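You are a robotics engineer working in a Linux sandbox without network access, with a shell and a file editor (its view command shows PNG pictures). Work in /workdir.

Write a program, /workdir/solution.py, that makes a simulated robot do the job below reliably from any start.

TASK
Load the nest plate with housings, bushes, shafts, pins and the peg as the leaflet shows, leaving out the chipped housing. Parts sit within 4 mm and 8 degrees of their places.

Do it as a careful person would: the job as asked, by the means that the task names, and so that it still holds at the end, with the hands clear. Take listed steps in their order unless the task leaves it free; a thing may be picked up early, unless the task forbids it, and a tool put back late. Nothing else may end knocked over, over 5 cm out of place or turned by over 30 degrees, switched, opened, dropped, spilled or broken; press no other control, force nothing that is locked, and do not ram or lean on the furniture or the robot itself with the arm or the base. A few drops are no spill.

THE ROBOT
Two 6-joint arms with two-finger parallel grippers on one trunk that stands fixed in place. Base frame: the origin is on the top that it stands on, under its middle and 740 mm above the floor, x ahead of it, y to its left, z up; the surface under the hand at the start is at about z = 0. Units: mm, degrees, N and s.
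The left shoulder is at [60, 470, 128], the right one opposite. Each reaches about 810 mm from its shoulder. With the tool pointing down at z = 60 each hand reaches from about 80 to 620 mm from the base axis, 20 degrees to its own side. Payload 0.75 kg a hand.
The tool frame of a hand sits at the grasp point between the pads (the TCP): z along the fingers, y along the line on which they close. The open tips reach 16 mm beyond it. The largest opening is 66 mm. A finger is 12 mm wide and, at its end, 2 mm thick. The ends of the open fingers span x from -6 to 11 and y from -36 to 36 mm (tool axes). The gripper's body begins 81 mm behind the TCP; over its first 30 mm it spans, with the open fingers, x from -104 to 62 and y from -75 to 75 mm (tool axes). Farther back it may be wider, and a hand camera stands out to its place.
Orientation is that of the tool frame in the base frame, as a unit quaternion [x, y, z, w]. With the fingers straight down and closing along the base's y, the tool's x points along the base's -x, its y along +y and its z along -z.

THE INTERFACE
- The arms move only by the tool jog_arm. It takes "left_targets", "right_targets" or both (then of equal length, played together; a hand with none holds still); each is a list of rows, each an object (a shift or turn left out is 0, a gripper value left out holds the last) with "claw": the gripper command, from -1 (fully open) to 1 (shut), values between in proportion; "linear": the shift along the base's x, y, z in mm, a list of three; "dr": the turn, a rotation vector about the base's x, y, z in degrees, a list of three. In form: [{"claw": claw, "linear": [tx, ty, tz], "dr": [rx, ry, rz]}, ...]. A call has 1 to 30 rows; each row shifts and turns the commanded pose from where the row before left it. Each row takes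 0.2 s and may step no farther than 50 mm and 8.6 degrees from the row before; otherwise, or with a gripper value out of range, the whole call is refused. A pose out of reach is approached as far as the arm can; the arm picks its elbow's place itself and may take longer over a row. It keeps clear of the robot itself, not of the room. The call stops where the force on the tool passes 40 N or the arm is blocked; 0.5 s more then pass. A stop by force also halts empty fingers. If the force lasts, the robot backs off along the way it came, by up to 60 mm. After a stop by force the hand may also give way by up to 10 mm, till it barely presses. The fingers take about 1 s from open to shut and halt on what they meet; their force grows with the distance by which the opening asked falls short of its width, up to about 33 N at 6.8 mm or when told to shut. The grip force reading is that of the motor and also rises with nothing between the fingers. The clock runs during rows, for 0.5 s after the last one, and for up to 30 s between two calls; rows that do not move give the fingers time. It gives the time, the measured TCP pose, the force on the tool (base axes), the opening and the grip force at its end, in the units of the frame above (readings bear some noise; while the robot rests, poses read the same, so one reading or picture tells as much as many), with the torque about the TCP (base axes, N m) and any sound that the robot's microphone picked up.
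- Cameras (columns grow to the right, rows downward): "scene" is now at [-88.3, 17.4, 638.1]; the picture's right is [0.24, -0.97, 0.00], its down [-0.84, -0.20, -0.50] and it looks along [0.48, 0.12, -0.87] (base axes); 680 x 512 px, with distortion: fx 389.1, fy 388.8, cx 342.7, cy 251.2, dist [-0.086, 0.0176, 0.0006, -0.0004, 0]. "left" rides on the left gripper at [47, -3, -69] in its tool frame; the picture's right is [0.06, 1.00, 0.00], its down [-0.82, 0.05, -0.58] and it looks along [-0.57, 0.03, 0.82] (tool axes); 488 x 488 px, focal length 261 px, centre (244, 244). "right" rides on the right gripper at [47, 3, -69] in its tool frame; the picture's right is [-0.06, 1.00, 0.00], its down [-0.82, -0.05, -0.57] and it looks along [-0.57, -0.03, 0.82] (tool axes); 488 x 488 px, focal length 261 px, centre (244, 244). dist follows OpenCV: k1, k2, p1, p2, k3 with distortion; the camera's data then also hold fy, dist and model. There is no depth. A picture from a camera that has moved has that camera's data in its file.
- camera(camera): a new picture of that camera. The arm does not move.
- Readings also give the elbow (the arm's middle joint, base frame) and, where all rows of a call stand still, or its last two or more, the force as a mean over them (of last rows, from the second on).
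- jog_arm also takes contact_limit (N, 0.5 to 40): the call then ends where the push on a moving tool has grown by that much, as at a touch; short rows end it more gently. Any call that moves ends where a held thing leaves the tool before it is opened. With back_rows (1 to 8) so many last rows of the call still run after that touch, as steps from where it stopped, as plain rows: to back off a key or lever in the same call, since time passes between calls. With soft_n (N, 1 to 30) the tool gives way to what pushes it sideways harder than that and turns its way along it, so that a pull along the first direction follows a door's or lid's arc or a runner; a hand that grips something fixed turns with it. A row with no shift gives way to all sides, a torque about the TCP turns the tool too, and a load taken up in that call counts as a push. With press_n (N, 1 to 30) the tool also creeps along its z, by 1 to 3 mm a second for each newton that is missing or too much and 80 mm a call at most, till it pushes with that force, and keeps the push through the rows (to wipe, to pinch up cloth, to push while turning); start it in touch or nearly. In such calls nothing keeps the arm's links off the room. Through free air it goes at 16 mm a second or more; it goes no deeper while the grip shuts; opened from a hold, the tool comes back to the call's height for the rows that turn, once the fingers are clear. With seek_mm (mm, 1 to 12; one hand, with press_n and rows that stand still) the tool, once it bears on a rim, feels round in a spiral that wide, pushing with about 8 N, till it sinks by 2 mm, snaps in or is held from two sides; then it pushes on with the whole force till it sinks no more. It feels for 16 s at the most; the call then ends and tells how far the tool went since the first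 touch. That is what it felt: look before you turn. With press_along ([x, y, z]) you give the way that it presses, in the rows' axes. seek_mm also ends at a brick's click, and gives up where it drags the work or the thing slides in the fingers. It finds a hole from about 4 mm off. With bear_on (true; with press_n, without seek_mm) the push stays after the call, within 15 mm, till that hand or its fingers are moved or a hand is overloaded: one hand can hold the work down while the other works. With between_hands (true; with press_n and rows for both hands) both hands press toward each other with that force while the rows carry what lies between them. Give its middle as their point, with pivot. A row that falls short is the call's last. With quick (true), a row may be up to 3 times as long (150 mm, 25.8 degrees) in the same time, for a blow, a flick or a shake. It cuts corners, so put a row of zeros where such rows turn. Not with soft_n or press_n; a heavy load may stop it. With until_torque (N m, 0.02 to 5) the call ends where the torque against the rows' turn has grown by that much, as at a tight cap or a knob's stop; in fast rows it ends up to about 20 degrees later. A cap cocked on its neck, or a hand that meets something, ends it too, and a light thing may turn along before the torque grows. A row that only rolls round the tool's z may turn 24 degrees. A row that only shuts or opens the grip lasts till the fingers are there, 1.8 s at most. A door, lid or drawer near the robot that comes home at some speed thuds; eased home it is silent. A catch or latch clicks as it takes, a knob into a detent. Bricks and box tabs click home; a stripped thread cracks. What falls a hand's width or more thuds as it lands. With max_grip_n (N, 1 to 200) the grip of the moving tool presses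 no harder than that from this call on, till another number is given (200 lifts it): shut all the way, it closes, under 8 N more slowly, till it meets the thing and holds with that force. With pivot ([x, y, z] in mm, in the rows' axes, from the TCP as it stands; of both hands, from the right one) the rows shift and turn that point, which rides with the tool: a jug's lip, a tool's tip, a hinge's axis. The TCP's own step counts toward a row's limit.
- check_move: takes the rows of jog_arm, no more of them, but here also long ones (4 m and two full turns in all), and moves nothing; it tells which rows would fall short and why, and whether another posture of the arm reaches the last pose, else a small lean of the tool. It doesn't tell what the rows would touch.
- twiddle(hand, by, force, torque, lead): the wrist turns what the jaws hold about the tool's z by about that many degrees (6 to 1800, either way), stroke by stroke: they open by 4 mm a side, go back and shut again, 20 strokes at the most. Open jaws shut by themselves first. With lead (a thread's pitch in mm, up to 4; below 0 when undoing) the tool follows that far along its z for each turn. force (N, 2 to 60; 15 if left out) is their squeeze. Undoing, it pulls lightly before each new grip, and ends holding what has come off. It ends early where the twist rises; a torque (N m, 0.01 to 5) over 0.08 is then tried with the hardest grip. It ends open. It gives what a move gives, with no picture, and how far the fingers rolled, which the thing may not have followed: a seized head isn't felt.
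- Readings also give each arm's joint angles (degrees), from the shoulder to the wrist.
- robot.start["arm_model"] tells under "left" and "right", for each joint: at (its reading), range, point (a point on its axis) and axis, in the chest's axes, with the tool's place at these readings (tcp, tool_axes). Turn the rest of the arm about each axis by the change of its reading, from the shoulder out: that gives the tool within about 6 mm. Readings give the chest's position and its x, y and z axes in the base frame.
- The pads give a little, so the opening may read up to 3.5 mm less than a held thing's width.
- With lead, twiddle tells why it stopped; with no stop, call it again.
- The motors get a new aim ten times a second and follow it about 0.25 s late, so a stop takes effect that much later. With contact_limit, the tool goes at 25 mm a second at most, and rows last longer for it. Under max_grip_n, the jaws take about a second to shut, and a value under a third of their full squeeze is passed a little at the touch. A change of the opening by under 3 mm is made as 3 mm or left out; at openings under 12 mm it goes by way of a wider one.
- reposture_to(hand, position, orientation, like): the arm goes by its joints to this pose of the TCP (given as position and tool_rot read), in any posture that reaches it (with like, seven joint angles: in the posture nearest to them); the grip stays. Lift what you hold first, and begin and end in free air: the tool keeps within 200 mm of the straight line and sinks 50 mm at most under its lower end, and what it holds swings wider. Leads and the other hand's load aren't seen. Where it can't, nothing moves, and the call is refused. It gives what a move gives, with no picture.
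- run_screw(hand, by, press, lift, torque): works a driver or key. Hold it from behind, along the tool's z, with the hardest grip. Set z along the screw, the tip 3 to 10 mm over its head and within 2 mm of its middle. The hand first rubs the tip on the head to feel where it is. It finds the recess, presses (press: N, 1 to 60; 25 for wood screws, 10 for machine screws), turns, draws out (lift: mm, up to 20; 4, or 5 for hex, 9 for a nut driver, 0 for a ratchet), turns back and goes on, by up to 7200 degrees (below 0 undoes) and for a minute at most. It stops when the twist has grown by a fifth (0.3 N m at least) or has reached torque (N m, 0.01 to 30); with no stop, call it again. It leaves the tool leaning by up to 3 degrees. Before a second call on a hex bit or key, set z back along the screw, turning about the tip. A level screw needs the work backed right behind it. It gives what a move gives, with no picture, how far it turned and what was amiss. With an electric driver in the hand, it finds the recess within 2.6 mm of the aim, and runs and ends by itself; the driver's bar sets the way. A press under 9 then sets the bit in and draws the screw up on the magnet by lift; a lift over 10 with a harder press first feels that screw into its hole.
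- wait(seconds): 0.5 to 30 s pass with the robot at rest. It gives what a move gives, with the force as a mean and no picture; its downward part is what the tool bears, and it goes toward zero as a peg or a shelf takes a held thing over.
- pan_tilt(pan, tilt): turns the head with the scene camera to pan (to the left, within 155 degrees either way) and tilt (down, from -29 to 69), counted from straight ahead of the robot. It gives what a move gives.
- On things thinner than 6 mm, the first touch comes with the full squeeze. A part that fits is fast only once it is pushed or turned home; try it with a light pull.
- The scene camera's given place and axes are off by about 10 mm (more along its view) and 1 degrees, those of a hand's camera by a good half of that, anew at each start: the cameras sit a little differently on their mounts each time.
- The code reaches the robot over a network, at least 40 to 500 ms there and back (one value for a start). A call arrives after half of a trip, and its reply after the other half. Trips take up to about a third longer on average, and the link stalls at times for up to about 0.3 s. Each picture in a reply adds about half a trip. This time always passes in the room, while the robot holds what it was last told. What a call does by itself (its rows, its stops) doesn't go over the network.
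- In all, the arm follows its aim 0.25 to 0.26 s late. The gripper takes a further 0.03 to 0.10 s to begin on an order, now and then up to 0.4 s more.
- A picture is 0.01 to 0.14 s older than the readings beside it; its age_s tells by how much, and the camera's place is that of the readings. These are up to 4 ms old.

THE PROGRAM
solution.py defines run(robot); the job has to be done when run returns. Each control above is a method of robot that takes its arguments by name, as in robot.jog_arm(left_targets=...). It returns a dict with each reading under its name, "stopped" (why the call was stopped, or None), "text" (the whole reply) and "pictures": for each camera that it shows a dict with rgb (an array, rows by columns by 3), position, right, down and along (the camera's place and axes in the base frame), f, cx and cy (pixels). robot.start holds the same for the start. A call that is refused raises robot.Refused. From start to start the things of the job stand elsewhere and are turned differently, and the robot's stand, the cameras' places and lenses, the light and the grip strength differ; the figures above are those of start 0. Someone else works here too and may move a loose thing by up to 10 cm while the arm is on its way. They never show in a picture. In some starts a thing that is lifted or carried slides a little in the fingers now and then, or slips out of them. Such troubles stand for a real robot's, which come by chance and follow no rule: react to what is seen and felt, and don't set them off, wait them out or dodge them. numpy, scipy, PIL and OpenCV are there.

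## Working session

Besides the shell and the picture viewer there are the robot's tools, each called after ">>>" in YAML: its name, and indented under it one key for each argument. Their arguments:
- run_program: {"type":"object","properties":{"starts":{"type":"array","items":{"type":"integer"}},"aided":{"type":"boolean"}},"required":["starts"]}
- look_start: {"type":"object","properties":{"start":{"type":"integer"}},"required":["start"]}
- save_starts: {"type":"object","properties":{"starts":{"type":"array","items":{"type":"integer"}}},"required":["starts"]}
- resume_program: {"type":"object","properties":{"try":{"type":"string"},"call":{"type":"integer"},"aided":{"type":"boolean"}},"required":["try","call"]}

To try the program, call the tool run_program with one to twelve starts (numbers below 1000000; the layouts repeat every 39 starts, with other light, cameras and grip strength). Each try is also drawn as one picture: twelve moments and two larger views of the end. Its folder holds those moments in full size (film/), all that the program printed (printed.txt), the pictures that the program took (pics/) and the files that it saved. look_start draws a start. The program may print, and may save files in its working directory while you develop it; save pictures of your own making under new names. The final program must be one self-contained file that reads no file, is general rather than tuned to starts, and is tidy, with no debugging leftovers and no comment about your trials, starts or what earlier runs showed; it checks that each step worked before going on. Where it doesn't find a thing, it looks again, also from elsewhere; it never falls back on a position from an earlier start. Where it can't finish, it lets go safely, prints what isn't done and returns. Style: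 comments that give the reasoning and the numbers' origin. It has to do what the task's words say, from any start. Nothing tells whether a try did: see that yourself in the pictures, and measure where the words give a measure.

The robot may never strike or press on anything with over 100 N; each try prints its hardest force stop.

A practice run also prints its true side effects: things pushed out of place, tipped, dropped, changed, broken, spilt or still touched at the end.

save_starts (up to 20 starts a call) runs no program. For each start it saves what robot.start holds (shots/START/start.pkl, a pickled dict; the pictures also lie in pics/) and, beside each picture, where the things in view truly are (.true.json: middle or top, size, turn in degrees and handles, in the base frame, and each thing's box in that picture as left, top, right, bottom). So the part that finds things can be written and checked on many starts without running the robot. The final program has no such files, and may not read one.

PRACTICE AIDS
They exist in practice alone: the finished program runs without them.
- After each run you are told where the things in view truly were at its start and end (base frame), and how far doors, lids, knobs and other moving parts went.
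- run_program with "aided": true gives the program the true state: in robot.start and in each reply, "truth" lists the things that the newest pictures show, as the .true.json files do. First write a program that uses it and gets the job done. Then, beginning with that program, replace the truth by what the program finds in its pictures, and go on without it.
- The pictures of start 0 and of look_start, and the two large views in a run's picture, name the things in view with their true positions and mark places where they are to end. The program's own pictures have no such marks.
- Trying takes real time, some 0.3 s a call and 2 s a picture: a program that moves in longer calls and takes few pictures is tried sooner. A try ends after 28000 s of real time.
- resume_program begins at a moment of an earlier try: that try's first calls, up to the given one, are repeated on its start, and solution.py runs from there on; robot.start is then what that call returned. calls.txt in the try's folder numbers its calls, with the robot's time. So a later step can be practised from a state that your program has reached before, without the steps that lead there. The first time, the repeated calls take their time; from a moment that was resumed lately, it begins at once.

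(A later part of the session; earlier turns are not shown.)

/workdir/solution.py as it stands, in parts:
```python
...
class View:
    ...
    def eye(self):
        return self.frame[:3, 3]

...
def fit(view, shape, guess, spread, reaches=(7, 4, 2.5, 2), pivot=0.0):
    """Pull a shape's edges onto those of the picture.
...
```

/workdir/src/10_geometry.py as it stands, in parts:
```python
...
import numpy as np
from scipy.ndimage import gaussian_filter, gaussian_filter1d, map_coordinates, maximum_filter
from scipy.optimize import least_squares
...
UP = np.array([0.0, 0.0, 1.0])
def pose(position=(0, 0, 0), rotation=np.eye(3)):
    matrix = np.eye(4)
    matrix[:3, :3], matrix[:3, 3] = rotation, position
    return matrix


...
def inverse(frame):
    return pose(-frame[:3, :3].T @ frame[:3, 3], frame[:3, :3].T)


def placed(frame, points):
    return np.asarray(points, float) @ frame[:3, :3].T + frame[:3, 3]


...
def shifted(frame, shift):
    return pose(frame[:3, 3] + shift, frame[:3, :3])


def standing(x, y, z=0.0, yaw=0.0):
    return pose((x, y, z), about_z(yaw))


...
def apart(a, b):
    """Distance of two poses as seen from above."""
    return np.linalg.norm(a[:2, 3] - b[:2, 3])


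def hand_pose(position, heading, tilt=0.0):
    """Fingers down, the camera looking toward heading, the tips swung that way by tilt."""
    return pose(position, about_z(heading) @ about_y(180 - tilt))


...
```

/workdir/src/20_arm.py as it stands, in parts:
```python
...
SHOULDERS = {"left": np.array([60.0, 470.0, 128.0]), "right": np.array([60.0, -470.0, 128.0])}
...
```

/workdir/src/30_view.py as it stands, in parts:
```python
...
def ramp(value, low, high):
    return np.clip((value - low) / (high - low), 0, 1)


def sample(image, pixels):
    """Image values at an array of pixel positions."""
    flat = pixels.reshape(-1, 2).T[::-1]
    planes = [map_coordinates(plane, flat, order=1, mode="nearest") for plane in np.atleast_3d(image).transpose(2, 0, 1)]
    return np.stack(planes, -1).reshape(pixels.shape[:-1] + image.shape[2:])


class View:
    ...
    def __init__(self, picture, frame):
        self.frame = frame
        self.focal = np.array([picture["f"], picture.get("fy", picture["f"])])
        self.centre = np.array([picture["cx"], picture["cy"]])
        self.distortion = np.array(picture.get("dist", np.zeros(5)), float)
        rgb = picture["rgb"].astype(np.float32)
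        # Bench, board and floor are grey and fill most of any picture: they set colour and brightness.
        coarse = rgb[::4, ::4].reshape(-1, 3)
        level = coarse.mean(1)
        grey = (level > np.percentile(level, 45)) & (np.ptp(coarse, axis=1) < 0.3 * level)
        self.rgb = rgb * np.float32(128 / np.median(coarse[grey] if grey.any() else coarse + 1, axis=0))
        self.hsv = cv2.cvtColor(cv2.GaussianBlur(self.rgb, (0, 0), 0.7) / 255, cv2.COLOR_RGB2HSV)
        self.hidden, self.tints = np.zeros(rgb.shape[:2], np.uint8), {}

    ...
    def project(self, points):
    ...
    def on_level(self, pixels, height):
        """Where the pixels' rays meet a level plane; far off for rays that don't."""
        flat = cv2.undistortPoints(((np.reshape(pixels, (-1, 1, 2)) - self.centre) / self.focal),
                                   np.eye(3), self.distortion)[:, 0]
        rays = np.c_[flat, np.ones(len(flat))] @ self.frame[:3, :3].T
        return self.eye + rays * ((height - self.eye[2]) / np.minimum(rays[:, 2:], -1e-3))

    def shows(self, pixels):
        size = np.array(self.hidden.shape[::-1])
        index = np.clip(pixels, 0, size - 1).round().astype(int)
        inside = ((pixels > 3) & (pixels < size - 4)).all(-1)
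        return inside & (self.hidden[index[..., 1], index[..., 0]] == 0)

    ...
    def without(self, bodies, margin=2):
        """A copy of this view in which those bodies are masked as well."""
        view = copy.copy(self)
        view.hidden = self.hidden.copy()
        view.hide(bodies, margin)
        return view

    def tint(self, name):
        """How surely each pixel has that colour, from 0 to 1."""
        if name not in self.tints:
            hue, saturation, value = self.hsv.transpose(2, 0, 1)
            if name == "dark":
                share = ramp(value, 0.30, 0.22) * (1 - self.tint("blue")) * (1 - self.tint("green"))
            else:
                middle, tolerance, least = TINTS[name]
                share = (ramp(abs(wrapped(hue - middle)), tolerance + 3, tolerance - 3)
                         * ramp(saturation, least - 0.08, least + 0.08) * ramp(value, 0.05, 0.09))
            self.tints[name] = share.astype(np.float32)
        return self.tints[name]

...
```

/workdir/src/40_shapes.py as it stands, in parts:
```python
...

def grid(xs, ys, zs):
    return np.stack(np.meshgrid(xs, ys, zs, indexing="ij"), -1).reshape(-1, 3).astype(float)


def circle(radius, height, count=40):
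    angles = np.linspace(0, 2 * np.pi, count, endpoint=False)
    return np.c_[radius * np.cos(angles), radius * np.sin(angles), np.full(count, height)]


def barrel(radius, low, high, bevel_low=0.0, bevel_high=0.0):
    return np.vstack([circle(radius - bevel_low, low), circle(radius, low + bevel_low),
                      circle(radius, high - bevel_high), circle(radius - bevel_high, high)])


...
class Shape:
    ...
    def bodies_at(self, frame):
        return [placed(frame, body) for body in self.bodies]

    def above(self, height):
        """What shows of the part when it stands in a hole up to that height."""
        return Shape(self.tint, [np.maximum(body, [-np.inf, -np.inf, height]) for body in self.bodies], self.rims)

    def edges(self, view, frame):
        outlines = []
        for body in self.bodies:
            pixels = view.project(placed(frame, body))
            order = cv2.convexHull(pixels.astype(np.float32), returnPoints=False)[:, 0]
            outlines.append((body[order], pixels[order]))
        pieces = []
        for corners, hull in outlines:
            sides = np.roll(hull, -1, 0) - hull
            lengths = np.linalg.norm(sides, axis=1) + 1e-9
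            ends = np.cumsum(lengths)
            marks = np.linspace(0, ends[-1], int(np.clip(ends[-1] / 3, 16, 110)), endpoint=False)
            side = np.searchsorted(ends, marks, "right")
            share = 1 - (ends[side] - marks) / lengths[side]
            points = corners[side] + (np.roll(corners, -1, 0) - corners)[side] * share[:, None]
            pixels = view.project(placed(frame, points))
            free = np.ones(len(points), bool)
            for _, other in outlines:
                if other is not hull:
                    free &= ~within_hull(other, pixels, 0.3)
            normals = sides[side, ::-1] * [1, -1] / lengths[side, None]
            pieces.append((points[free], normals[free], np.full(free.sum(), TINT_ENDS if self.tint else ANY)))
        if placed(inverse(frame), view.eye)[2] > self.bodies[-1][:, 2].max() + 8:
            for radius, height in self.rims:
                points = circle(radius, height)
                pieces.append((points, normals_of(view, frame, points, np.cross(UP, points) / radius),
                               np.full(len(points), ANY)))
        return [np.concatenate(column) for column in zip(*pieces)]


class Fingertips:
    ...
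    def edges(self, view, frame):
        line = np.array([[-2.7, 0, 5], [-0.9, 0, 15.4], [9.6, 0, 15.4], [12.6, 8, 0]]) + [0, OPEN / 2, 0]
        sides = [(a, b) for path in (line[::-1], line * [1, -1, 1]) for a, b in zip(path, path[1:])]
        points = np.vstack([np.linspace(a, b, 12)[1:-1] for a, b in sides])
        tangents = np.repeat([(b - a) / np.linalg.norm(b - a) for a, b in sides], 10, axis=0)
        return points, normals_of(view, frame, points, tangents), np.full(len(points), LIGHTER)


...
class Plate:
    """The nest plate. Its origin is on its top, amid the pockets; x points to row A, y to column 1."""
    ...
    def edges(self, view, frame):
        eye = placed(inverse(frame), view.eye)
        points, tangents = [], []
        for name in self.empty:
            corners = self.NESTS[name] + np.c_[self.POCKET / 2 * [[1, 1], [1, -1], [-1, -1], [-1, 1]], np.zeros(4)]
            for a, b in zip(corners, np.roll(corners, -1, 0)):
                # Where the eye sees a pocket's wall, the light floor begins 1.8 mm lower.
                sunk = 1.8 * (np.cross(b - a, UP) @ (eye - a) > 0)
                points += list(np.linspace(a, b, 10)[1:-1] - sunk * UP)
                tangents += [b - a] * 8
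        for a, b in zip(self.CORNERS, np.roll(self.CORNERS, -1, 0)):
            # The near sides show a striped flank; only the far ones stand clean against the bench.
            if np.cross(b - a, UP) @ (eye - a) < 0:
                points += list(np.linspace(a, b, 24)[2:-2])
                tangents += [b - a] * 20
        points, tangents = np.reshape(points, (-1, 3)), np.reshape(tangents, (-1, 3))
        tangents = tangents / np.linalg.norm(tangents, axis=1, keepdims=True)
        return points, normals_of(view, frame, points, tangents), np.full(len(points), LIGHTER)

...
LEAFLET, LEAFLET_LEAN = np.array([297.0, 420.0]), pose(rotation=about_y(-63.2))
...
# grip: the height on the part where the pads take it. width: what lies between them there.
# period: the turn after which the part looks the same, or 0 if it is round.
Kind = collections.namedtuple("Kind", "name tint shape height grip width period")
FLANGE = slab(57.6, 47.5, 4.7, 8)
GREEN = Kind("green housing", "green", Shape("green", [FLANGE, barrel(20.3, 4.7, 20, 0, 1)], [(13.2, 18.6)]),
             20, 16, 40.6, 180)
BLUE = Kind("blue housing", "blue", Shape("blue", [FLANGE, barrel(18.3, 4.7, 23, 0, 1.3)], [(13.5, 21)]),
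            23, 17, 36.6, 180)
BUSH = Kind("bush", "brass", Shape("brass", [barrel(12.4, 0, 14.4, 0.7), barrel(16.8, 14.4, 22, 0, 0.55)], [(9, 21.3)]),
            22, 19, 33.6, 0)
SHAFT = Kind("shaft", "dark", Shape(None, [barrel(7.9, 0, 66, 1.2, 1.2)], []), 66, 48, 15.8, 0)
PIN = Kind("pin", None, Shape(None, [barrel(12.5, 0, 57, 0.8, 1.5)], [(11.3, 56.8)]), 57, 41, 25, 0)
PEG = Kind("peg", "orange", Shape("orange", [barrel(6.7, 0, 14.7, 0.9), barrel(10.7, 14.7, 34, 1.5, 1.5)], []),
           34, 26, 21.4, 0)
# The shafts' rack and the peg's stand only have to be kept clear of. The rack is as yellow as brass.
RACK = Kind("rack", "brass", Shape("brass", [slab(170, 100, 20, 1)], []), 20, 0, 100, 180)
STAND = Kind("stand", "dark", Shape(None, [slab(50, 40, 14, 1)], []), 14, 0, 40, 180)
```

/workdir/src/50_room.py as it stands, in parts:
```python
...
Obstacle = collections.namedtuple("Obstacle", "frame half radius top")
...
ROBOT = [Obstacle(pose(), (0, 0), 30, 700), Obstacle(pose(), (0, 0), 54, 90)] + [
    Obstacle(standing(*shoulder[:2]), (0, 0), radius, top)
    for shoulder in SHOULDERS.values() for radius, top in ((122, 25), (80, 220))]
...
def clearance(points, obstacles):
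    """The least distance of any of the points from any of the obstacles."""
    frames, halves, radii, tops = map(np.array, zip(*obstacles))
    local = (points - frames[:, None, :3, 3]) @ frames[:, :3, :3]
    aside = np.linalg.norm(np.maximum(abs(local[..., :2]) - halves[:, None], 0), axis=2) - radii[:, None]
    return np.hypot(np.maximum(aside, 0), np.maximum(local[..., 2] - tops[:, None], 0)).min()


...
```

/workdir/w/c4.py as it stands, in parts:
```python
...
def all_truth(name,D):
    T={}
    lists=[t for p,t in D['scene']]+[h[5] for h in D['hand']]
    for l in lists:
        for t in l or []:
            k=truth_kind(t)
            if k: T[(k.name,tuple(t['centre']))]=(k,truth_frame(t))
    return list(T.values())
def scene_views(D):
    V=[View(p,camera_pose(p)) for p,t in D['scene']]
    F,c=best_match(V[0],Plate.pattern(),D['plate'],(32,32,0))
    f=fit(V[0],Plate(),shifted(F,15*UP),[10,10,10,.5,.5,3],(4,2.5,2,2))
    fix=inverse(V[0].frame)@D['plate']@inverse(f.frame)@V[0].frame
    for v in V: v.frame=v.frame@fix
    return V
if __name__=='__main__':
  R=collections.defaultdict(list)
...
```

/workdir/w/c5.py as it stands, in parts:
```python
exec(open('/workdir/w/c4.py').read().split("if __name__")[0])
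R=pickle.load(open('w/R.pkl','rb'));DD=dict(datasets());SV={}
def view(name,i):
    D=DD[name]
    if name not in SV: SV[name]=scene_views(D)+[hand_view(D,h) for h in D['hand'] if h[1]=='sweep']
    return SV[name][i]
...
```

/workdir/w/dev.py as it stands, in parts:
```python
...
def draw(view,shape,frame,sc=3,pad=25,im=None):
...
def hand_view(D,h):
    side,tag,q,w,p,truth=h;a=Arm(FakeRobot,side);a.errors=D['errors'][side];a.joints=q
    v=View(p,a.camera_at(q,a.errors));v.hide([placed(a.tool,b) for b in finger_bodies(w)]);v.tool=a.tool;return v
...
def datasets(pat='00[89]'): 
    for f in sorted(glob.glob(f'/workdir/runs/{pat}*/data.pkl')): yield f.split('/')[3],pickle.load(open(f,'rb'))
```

View /workdir/w/a.jpg

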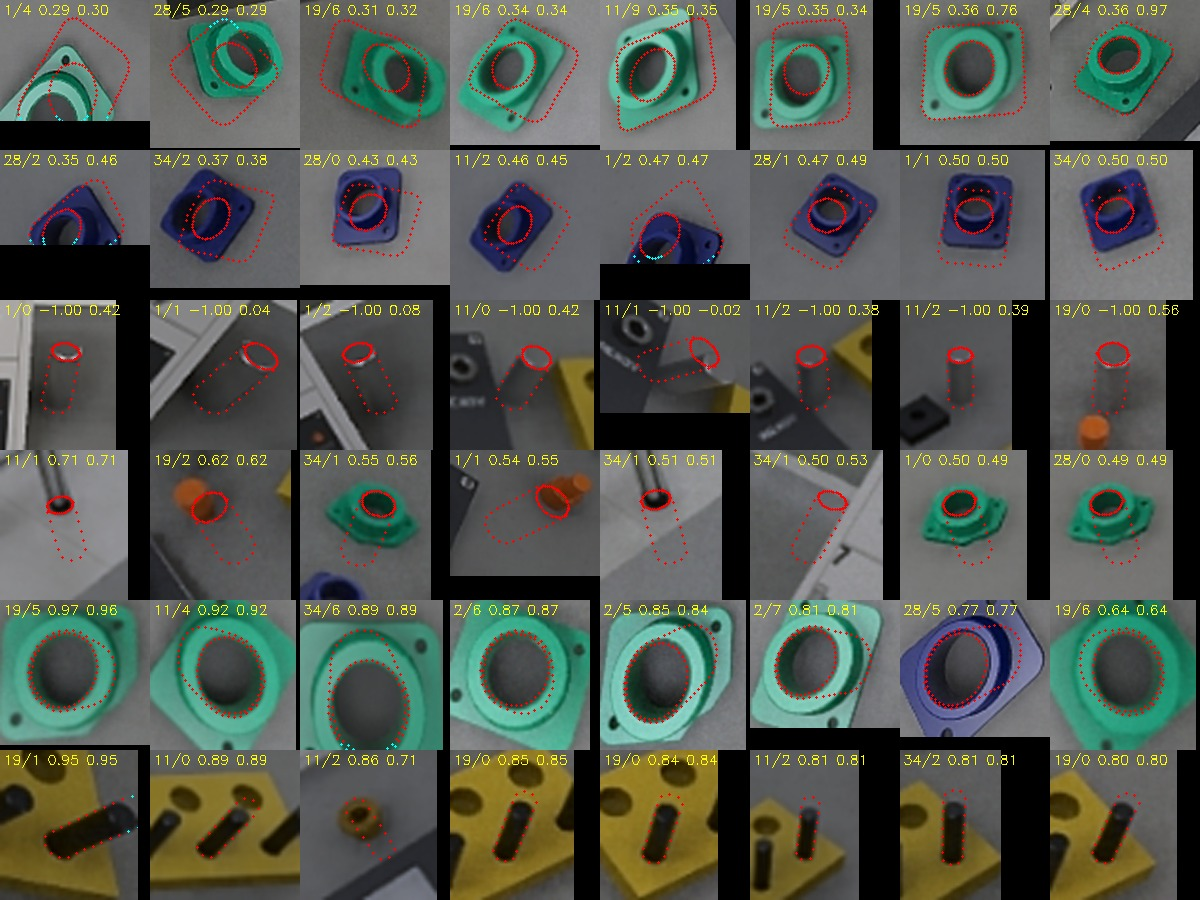

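```bash
cd /workdir && python3 - <<'E'
s=open('/workdir/src/40_shapes.py').read()
s=s.replace('''        if placed(inverse(frame), view.eye)[2] > self.bodies[-1][:, 2].max() + 8:
            for radius, height in self.rims:
                points = circle(radius, height)
''','''        eye = placed(inverse(frame), view.eye)
        if eye[2] > self.bodies[-1][:, 2].max() + 8:
            for radius, height in self.rims:
                points = circle(radius, height, int(np.clip(2 * radius * view.focal[0] / np.linalg.norm(eye), 10, 40)))
''')
open('/workdir/src/40_shapes.py','w').write(s)
E
cat > src/65_finding.py <<'E'
# ---------------------------------------------------------------- finding parts

SURE = 0.45  # real parts rate above this, stains and shadows below


def share_of(view, tint, pixels):
    seen = view.shows(pixels)
    return (sample(view.tint(tint), pixels) * seen).sum() / max(seen.sum(), 1)


def visible(view, bodies):
    """The share of the bodies' corners that the picture shows."""
    return view.shows(view.project(np.vstack(bodies))).mean()


def alignment(view, slopes, points, normals):
    """How much more the picture changes across an outline than along it: 0 for grain, up to 1."""
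    pixels = view.project(points)
    seen = view.shows(pixels)
    columns, rows = np.moveaxis((pixels * seen[..., None]).round().astype(int), -1, 0)
    slope = slopes[rows, columns]
    lead = abs((slope * normals).sum(-1)) - abs((slope * normals[:, ::-1] * [1, -1]).sum(-1))
    return (np.clip(lead / 2, -1, 1) * seen).sum(-1) / np.maximum(seen.sum(-1), 0.75 * len(normals))


def slopes_of(view, blur):
    brightness = view.rgb.mean(2)
    return blur * np.stack([gaussian_filter(brightness, blur, order) for order in ((0, 1), (1, 0))], -1)


def seeds(view, kind, rest, xs, ys):
    """Poses on a grid where the picture looks like a part in that rest pose, the likeliest first."""
    spots = grid(xs, ys, [0]).reshape(len(xs), len(ys), 3)
    if kind.tint:
        pixels = view.project(spots + placed(rest, kind.height / 2 * UP))
        # A bore shows the bench, and would push the peak off the middle.
        patches = binary_fill_holes((sample(view.tint(kind.tint), pixels) > 0.5) & view.shows(pixels))
        score, least = gaussian_filter(1.0 * patches, max(kind.width, kind.height / 2) / 3 / (xs[1] - xs[0])), 0.2
    else:
        # Bare steel is as grey as the bench; only its outline tells. That changes little within a tile.
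        distance = np.linalg.norm(spots.mean((0, 1)) - view.eye)
        slopes = slopes_of(view, np.clip(1.5 * view.focal[0] / distance, 1, 2.5))
        score, least = np.zeros(spots.shape[:2]), 0.28
        for i, j in itertools.product(range(0, len(xs), 16), range(0, len(ys), 16)):
            tile = spots[i:i + 16, j:j + 16]
            if view.shows(view.project(tile)).any():
                points, normals, _ = kind.shape.edges(view, shifted(rest, tile.mean((0, 1))))
                thin = slice(None, None, 1 + len(points) // 60)
                score[i:i + 16, j:j + 16] = alignment(
                    view, slopes, tile[:, :, None] + placed(rest, points[thin]), normals[thin])
    peaks = (score == maximum_filter(score, 9)) & (score > least)
    return [shifted(rest, spot) for spot in spots[peaks][np.argsort(-score[peaks])]]


def rating(view, kind, shape, found):
    """How surely a fit shows that kind of part, from 0 to 1."""
    if found.count < 12:
        return 0.0
    points, normals, _ = shape.edges(view, found.frame)
    inner = np.vstack([(body - body.mean(0)) * 0.75 + body.mean(0) for body in shape.bodies_at(found.frame)])
    if kind.tint:
        around = view.project(placed(found.frame, points)) + 3 * normals
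        coloured = share_of(view, kind.tint, view.project(inner)) - share_of(view, kind.tint, around) / 2
        return found.support * ramp(coloured, 0.15, 0.45) * ramp(visible(view, [inner]), 0.25, 0.6)
    _, saturation, value = np.median(sample(view.hsv, view.project(inner)), axis=0)
    steel = ramp(saturation, 0.3, 0.2) * ramp(value, 0.18, 0.25)
    return alignment(view, slopes_of(view, 1.0), placed(found.frame, points), normals) * steel


def measure(view, kind, shape, guess, yaws=(0,)):
    """Fit a part that rests near a guess, turned by one of the yaws; returns its pose and rating."""
    scale = view.focal[0] / np.linalg.norm(guess[:3, 3] - view.eye)
    reaches = np.maximum(np.array([7, 4, 2.5, 1.5, 1]) * scale, [4, 3, 2.5, 2, 2])
    spread = [8, 8, 2, 0.05, 0.05, 15 if kind.period else 0.01]
    found = max((fit(view, shape, guess @ standing(0, 0, 0, yaw), spread, reaches) for yaw in yaws),
                key=lambda candidate: candidate.support)
    return found.frame, rating(view, kind, shape, found)


class Thing:
    """A part with its pose, how sure and from how far it was seen, and the seat that it fills, if any."""

    def __init__(self, kind, frame, rating, distance):
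        self.kind, self.frame, self.rating, self.distance = kind, frame, rating, distance
        self.seat, self.chipped = None, False

    @property
    def bodies(self):
        return self.kind.shape.bodies_at(self.frame)

    @property
    def obstacles(self):
        if self.kind in (RACK, STAND):
            return [Obstacle(self.frame, self.kind.shape.bodies[0][:, :2].max(0), 0, self.kind.height)]
        return [Obstacle(standing(*body.mean(0)[:2]), (0, 0),
                         np.linalg.norm((body - body.mean(0))[:, :2], axis=1).max(), body[:, 2].max())
                for body in self.bodies]


class Bench:
    """What is known of the bench: plate, leaflet, pegboard and loose things."""

    def __init__(self, plate, leaflet, wall):
        self.plate, self.leaflet, self.wall, self.things = plate, leaflet, wall, []

    @property
    def plate_obstacle(self):
        return Obstacle(self.plate @ pose(Plate.CORNERS.mean(0)), np.ptp(Plate.CORNERS[:, :2], axis=0) / 2, 0, 0)

    @property
    def fixtures(self):
        sheet = Obstacle(self.leaflet @ LEAFLET_LEAN @ standing(LEAFLET[0] / 2, 0), LEAFLET / 2, 5, 5)
        return ROBOT + [self.wall, sheet, self.plate_obstacle]

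    def obstacles(self, *excepted):
        return self.fixtures + [obstacle for thing in self.things if thing not in excepted
                                for obstacle in thing.obstacles]

    def loose(self, kind):
        return [thing for thing in self.things if thing.kind is kind and not thing.seat]

    def resting(self, kind, frame):
        """A part's pose lowered or raised onto what lies under it, and the shape that shows of it there."""
        spot = frame[None, :3, 3] * [1, 1, 0]
        if kind is SHAFT and any(clearance(spot, rack.obstacles) == 0 for rack in self.loose(RACK)):
            # The rack's holes are 15 mm deep.
            return shifted(frame, (5 - frame[2, 3]) * UP), kind.shape.above(15)
        return shifted(frame, -frame[2, 3] * UP), kind.shape

    def masked(self, view, kind):
        """The view without what could be mistaken for that kind of part."""
        bodies = [placed(self.leaflet @ LEAFLET_LEAN, grid([-6, 303], [-216, 216], [0]))]
        if kind.tint in ("dark", None):
            bodies += [placed(o.frame, barrel(o.radius, 0, min(o.top, 500))) for o in ROBOT]
        if kind.tint == "dark":
            bodies.append(placed(self.plate, np.vstack([Plate.CORNERS, Plate.CORNERS - Plate.TOP * UP])))
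        for thing in self.things:
            alike = thing.kind.tint == kind.tint or (kind.tint in ("dark", None) and thing.kind.tint)
            if thing.seat or (thing.kind is not kind and alike and (thing.kind is not RACK or kind is BUSH)):
                bodies += [] if (kind, thing.kind) == (RACK, BUSH) else thing.bodies
        return view.without(bodies, 1)

    def scan(self, view, middle, reach):
        """Bring the loose things within reach of a spot up to date with a picture."""
        xs, ys = (np.arange(-half, half, 3.0) + centre for centre, half in zip(middle, np.broadcast_to(reach, 2)))
        for kind in (RACK, GREEN, BLUE, BUSH, PEG, SHAFT, STAND, PIN):
            clean, confirmed = self.masked(view, kind), []
            known = [thing for thing in self.loose(kind) if (abs(thing.frame[:2, 3] - middle[:2]) < reach).all()]
            for thing in known:
                start, shape = self.resting(kind, thing.frame)
                self.enter(clean, kind, *measure(clean, kind, shape, start), confirmed)
            for seed in seeds(clean, kind, pose(), xs, ys)[:30]:
                start, shape = self.resting(kind, seed)
                fresh = all(apart(start, thing.frame) > kind.width / 2 + 8 for thing in confirmed)
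                in_reach = min(apart(start, pose(shoulder)) for shoulder in SHOULDERS.values()) < 760
                if fresh and in_reach and clearance(start[None, :3, 3] + UP, self.fixtures) > 8:
                    yaws = range(0, 180, 30) if kind.period else (0,)
                    self.enter(clean, kind, *measure(clean, kind, shape, start, yaws), confirmed)
            for thing in known:
                closer = np.linalg.norm(thing.frame[:3, 3] - view.eye) < max(thing.distance - 100, 300)
                if thing not in confirmed and closer and visible(clean, thing.bodies) > 0.9:
                    self.things.remove(thing)

    def enter(self, view, kind, frame, rating, confirmed):
        """Add a measured part, or update the known one at that place unless that was seen from much closer."""
        if rating < SURE:
            return
        distance = np.linalg.norm(frame[:3, 3] - view.eye)
        same = [thing for thing in self.loose(kind) if apart(thing.frame, frame) < max(25, 0.8 * kind.width)]
        if not same:
            same = [Thing(kind, frame, rating, distance)]
            self.things += same
        thing = min(same, key=lambda other: apart(other.frame, frame))
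        if distance < thing.distance + 80 and (thing not in confirmed or rating > thing.rating):
            thing.frame, thing.rating, thing.distance = frame, rating, distance
        confirmed.append(thing)


E
sed -i 's/from scipy.ndimage import gaussian_filter,/from scipy.ndimage import binary_fill_holes, gaussian_filter,/' src/10_geometry.py
cat > w/c6.py <<'E'
exec(open('/workdir/w/c4.py').read().split("if __name__")[0])
ims=[];labs=[];ST=collections.defaultdict(list)
def report(tag,B,T,V):
    hit=set();out=[]
    for th in B.things:
        d=[apart(F,th.frame) if k is th.kind else 1e9 for k,F in T];j=np.argmin(d)
        if d[j]<22 and j not in hit: hit.add(j);ST[tag,th.kind.name].append((th.rating,d[j]))
        else:
            out.append(f'+{th.kind.name[:5]}{th.frame[:2,3].round()}{th.rating:.2f}')
            v=min(V,key=lambda v:abs(np.linalg.norm(v.eye-th.frame[:3,3])-th.distance)+1e3*(visible(v,th.bodies)<.5));ims.append(draw(v,th.kind.shape,th.frame,120,14));labs.append(f'{th.kind.name[:5]} {th.rating:.2f}')
    out+=[f'-{k.name[:5]}{F[:2,3].round()}' for j,(k,F) in enumerate(T) if j not in hit]
    print(name,tag,*out)
for name,D in datasets(sys.argv[1] if sys.argv[1:] else '00[89]'):
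    T=all_truth(name,D);V=scene_views(D);B=Bench(D['plate'],D['leaf'],Obstacle(*D['wall']));t=time.time()
    for v,y in zip(V,(0,400,-400)): B.scan(v,np.array([360,y]),np.array([420,480 if y==0 else 380]))
    report('scene',B,T,V);H=[hand_view(D,h) for h in D['hand'] if h[1]=='sweep']
    for v in H: B.scan(v,v.on_level([244,200],0)[0],200)
    report('hand',B,T,V+H)
for k,v in ST.items(): v=np.array(v);print(k,len(v),np.sort(v[:,0])[:6],np.median(v[:,0]).round(2),v[:,1].mean().round(1))
tile(ims[:50],10,labels=labs)
E
time python3 w/c6.py
```

```text
008_start1 scene +stand[ 675. -199.]0.52 +pin[ 67. 764.]0.50 +shaft[ 584. -409.]0.55 +stand[ 544. -298.]0.65 +stand[  69. -792.]0.67 +pin[ 740. -755.]0.48 +pin[ -37. -725.]0.45 -pin[ 660. -196.]
008_start1 hand +pin[ 67. 764.]0.50 +shaft[ 584. -409.]0.55 +stand[  69. -792.]0.67 +pin[ 740. -755.]0.48 +pin[ -37. -725.]0.45 +pin[ 680. -209.]0.45 +pin[ 378. -517.]0.75
008_start11 scene +rack[ 332. -462.]0.97 +green[441.  88.]0.81 +shaft[ 332. -343.]0.56 +stand[ 481. -470.]1.00 +stand[ 60. 788.]0.62 +pin[267. 639.]0.76 +pin[317. 721.]0.47 +shaft[ 325. -538.]0.50 +pin[ 467. -514.]0.54 -pin[ 361. -333.] -shaft[ 314. -515.] -pin[ 489. -523.]
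008_start11 hand +rack[ 333. -461.]1.00 +green[442.  92.]0.86 +shaft[ 332. -343.]0.56 +stand[ 482. -468.]0.93 +stand[ 60. 788.]0.62 +pin[ 476. -500.]0.48 -shaft[ 314. -515.]
008_start19 scene +pin[413. -68.]0.47 +stand[ 69. 781.]0.64 +shaft[429. -77.]0.48 +shaft[ 410. -238.]0.47 +shaft[ 384. -187.]0.47
008_start19 hand +pin[413. -68.]0.47 +stand[ 69. 781.]0.64 +pin[ 169. -110.]0.48
008_start2 scene +shaft[ 360. -103.]0.46 +shaft[ 287. -151.]0.75 +shaft[296. -91.]0.69 +shaft[ -6. -67.]0.50 +stand[ 720. -523.]0.56 -shaft[268. -84.] -pin[319.   0.] -green[108. 621.] -shaft[ 259. -140.] -pin[ 379. -103.]
008_start2 hand +shaft[ -6. -67.]0.50 +stand[ 720. -523.]0.56 +pin[449. -37.]0.58 -shaft[268. -84.]
008_start28 scene +stand[ 50. 788.]0.56 +pin[308. 751.]0.47 +pin[270. 686.]0.49 +shaft[ 311. -430.]0.50 +stand[ 448. -184.]0.63 +stand[  61. -789.]0.67 +pin[ 671. -284.]0.48
008_start28 hand +stand[ 50. 788.]0.56 +shaft[ 311. -430.]0.50 +stand[  61. -789.]0.67 +pin[ 134. -199.]0.64
008_start34 scene +pin[300. 755.]0.46 +pin[256. 681.]0.46 +pin[707. 184.]0.50 +shaft[ 338. -390.]0.46
008_start34 hand +shaft[ 338. -390.]0.46 +pin[ 434. -454.]0.50 +pin[ 202. -452.]0.52
('scene', 'rack') 5 [0.88 0.94 0.98 0.99 1.  ] 0.98 3.5
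('scene', 'green housing') 22 [0.76 0.76 0.79 0.79 0.82 0.83] 0.88 4.7
('scene', 'blue housing') 18 [0.77 0.79 0.82 0.82 0.83 0.84] 0.88 5.4
('scene', 'bush') 18 [0.83 0.86 0.89 0.92 0.93 0.94] 0.96 5.4
('scene', 'peg') 6 [0.65 1.   1.   1.   1.   1.  ] 1.0 4.2
('scene', 'shaft') 15 [0.67 0.81 1.   1.   1.   1.  ] 1.0 4.0
('scene', 'stand') 5 [1. 1. 1. 1. 1.] 1.0 4.2
('scene', 'pin') 13 [0.59 0.62 0.63 0.64 0.67 0.71] 0.73 4.6
('hand', 'rack') 5 [0.54 0.71 0.71 1.   1.  ] 0.71 4.7
('hand', 'green housing') 23 [0.48 0.78 0.78 0.79 0.79 0.8 ] 0.93 4.3
('hand', 'blue housing') 18 [0.63 0.64 0.83 0.89 0.9  0.92] 0.94 4.1
('hand', 'bush') 18 [0.51 0.8  0.82 0.83 0.84 0.89] 0.94 5.4
('hand', 'peg') 6 [0.91 0.96 1.   1.   1.   1.  ] 1.0 3.8
('hand', 'shaft') 16 [0.5  0.57 0.6  0.72 0.93 0.94] 0.96 5.2
('hand', 'stand') 5 [0.47 0.56 0.68 0.69 1.  ] 0.68 11.2
('hand', 'pin') 18 [0.5  0.59 0.63 0.65 0.7  0.7 ] 0.76 5.1
real	0m35.390s
user	0m35.391s
sys	0m0.178s
```

View /workdir/w/a.jpg

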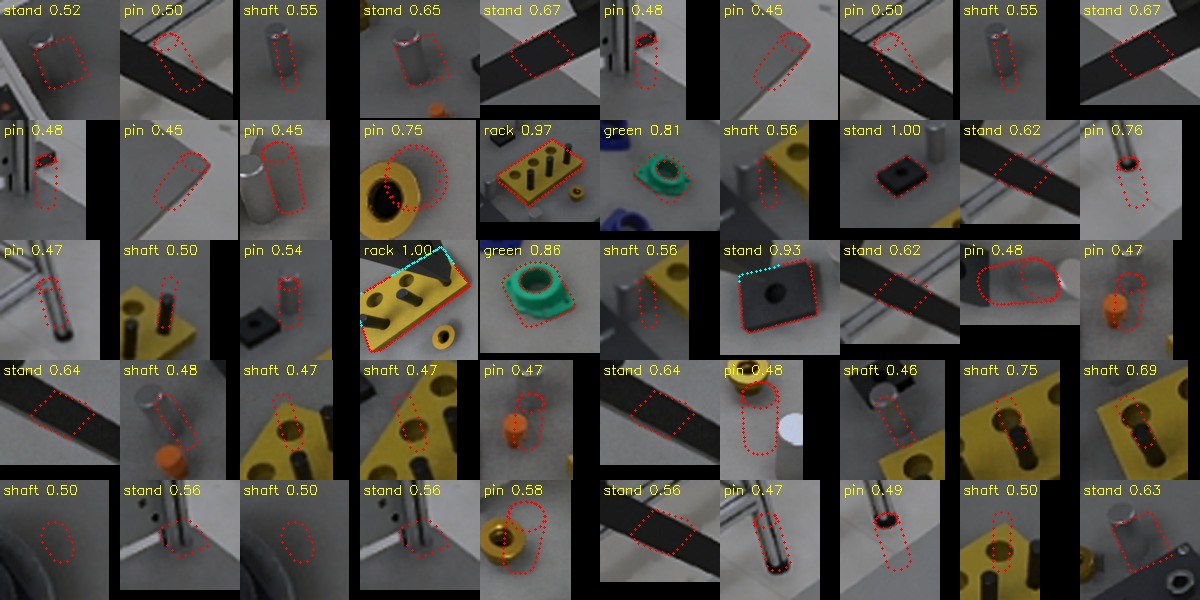

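```bash
cd /workdir && python3 - <<'E'
s=open('/workdir/src/30_view.py').read()
a=s.index("        # Bench, board and floor are grey");b=s.index("        self.hsv =")
s=s[:a]+'''        # The bench is grey, and lighter than plate and fingers: it sets colour and brightness.
        pixels = grid(np.arange(0, rgb.shape[1], 6), np.arange(0, rgb.shape[0], 6), [0])[:, :2].astype(int)
        near = (abs(self.on_level(pixels, 0)[:, :2] - [280, 0]) < [300, 560]).all(1)
        coarse = rgb[pixels[:, 1], pixels[:, 0]][near if near.mean() > 0.2 else slice(None)]
        level = coarse.mean(1)
        grey = (level > np.percentile(level, 45)) & (np.ptp(coarse, axis=1) < 0.3 * level)
        self.rgb = rgb * np.float32(128 / np.median(coarse[grey] if grey.any() else coarse + 1, axis=0))
'''+s[b:]
s=s.replace("ramp(value, 0.30, 0.22)","ramp(value, 0.27, 0.21)")
open('/workdir/src/30_view.py','w').write(s)
s=open('/workdir/src/40_shapes.py').read()
g=s[s.index("def grid("):s.index("def circle(")];s=s.replace(g,'')
s=s.replace('''# period: the turn after which the part looks the same, or 0 if it is round.
Kind = collections.namedtuple("Kind", "name tint shape height grip width period")''','''# period: the turn after which the part looks the same, or 0 if it is round. count: how many there are.
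Kind = collections.namedtuple("Kind", "name tint shape height grip width period count")''')
for a,b in (("40.6, 180)","40.6, 180, 4)"),("36.6, 180)","36.6, 180, 3)"),("33.6, 0)","33.6, 0, 3)"),("15.8, 0)","15.8, 0, 3)"),("41, 25, 0)","41, 25, 0, 3)"),("21.4, 0)","21.4, 0, 1)"),("100, 180)","100, 180, 1)"),("40, 180)","40, 180, 1)")):
    assert s.count(a)==1,a; s=s.replace(a,b)
s=s.replace('''STAND = Kind("stand"''','''RACK_HOLES = grid([-56, 0, 56], [-25, 25], [0])
STAND = Kind("stand"''')
open('/workdir/src/40_shapes.py','w').write(s)
s=open('/workdir/src/10_geometry.py').read()
s=s.replace("def hand_pose(",g+"def hand_pose(")
open('/workdir/src/10_geometry.py','w').write(s)
s=open('/workdir/src/65_finding.py').read()
s=s.replace("SURE = 0.45  #","SURE = 0.52  #")
s=s.replace('''    return (np.clip(lead / 2, -1, 1) * seen).sum(-1) / np.maximum(seen.sum(-1), 0.75 * len(normals))''','''    return (np.clip(lead / 2, -1, 1) * seen).sum(-1) / np.maximum(seen.sum(-1), 0.8 * len(normals))''')
a=s.index("    points, normals, _ = shape.edges(view, found.frame)");b=s.index("def measure")
s=s[:a]+'''    points, normals, _ = shape.edges(view, found.frame)
    outline = view.project(placed(found.frame, points))
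    inner = np.vstack([(body - body.mean(0)) * 0.75 + body.mean(0) for body in shape.bodies_at(found.frame)])
    if kind.tint:
        coloured = share_of(view, kind.tint, view.project(inner)) - share_of(view, kind.tint, outline + 3 * normals) / 2
        return found.support * ramp(coloured, 0.15, 0.45) * ramp(visible(view, [inner]), 0.25, 0.6)
    # Steel is grey all over, and stands on the bench, not in front of the lighter floor.
    _, saturation, value = sample(view.hsv, view.project(inner)).T
    steel = np.mean((saturation < 0.3) & (value > 0.17))
    around = np.percentile(sample(view.hsv, outline + 4 * normals)[:, 2], 40)
    return (alignment(view, slopes_of(view, 1.0), placed(found.frame, points), normals)
            * ramp(steel, 0.6, 0.9) * ramp(around, 0.7, 0.6))


'''+s[b:]
s=s.replace('''            for seed in seeds(clean, kind, pose(), xs, ys)[:30]:
''','''            holes = [pose(hole) for rack in self.loose(RACK) for hole in placed(rack.frame, RACK_HOLES)
                     if kind is SHAFT and (abs(hole[:2] - middle[:2]) < reach).all()]
            for seed in holes + seeds(clean, kind, pose(), xs, ys)[:30]:
''')
s=s.replace('''                    self.things.remove(thing)
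''','''                    self.things.remove(thing)
            # Where more turn up than there are, those seen worst and from afar are the false ones.
            ranked = sorted((thing for thing in self.things if thing.kind is kind),
                            key=lambda thing: (thing.seat is None, thing.distance / 2500 - thing.rating))
            self.things = [thing for thing in self.things if thing not in ranked[kind.count:]]
''')
open('/workdir/src/65_finding.py','w').write(s)
E
time python3 w/c6.py
```

```text
008_start1 scene +pin[ 602. -162.]0.53 -pin[ 660. -196.]
008_start1 hand
008_start11 scene +rack[ 332. -462.]0.97 +green[441.  88.]0.81 +stand[ 481. -470.]1.00 +pin[ 467. -514.]0.60 -pin[ 361. -333.] -pin[ 489. -523.]
008_start11 hand +rack[ 333. -461.]1.00 +green[442.  92.]0.86 +stand[ 482. -468.]0.91
008_start19 scene +pin[ -62. -268.]0.57 -pin[453. -71.]
008_start19 hand
008_start2 scene -pin[319.   0.] -green[108. 621.] -pin[ 379. -103.]
008_start2 hand -shaft[268. -84.]
008_start28 scene
008_start28 hand
008_start34 scene
008_start34 hand
('scene', 'rack') 5 [0.88 0.94 0.96 0.99 1.  ] 0.96 3.5
('scene', 'green housing') 22 [0.76 0.76 0.79 0.79 0.82 0.83] 0.88 4.7
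('scene', 'blue housing') 18 [0.77 0.79 0.82 0.82 0.83 0.84] 0.88 5.4
('scene', 'bush') 18 [0.79 0.86 0.89 0.92 0.93 0.94] 0.96 5.5
('scene', 'peg') 6 [0.65 1.   1.   1.   1.   1.  ] 1.0 4.2
('scene', 'shaft') 18 [1. 1. 1. 1. 1. 1.] 1.0 3.7
('scene', 'stand') 5 [0.92 1.   1.   1.   1.  ] 1.0 4.2
('scene', 'pin') 12 [0.55 0.62 0.63 0.66 0.71 0.72] 0.72 4.5
('hand', 'rack') 5 [0.54 0.71 0.71 1.   1.  ] 0.71 4.7
('hand', 'green housing') 23 [0.78 0.78 0.78 0.79 0.8  0.82] 0.93 4.2
('hand', 'blue housing') 18 [0.63 0.64 0.83 0.89 0.9  0.92] 0.94 4.1
('hand', 'bush') 18 [0.79 0.79 0.82 0.83 0.84 0.89] 0.94 5.3
('hand', 'peg') 6 [0.91 0.96 1.   1.   1.   1.  ] 1.0 3.8
('hand', 'shaft') 17 [0.6  0.72 0.82 0.92 0.93 0.94] 0.96 4.5
('hand', 'stand') 5 [0.54 0.68 0.69 1.   1.  ] 0.69 8.9
('hand', 'pin') 18 [0.58 0.63 0.65 0.65 0.7  0.71] 0.78 4.9
real	0m32.464s
user	0m32.509s
sys	0m0.172s
```

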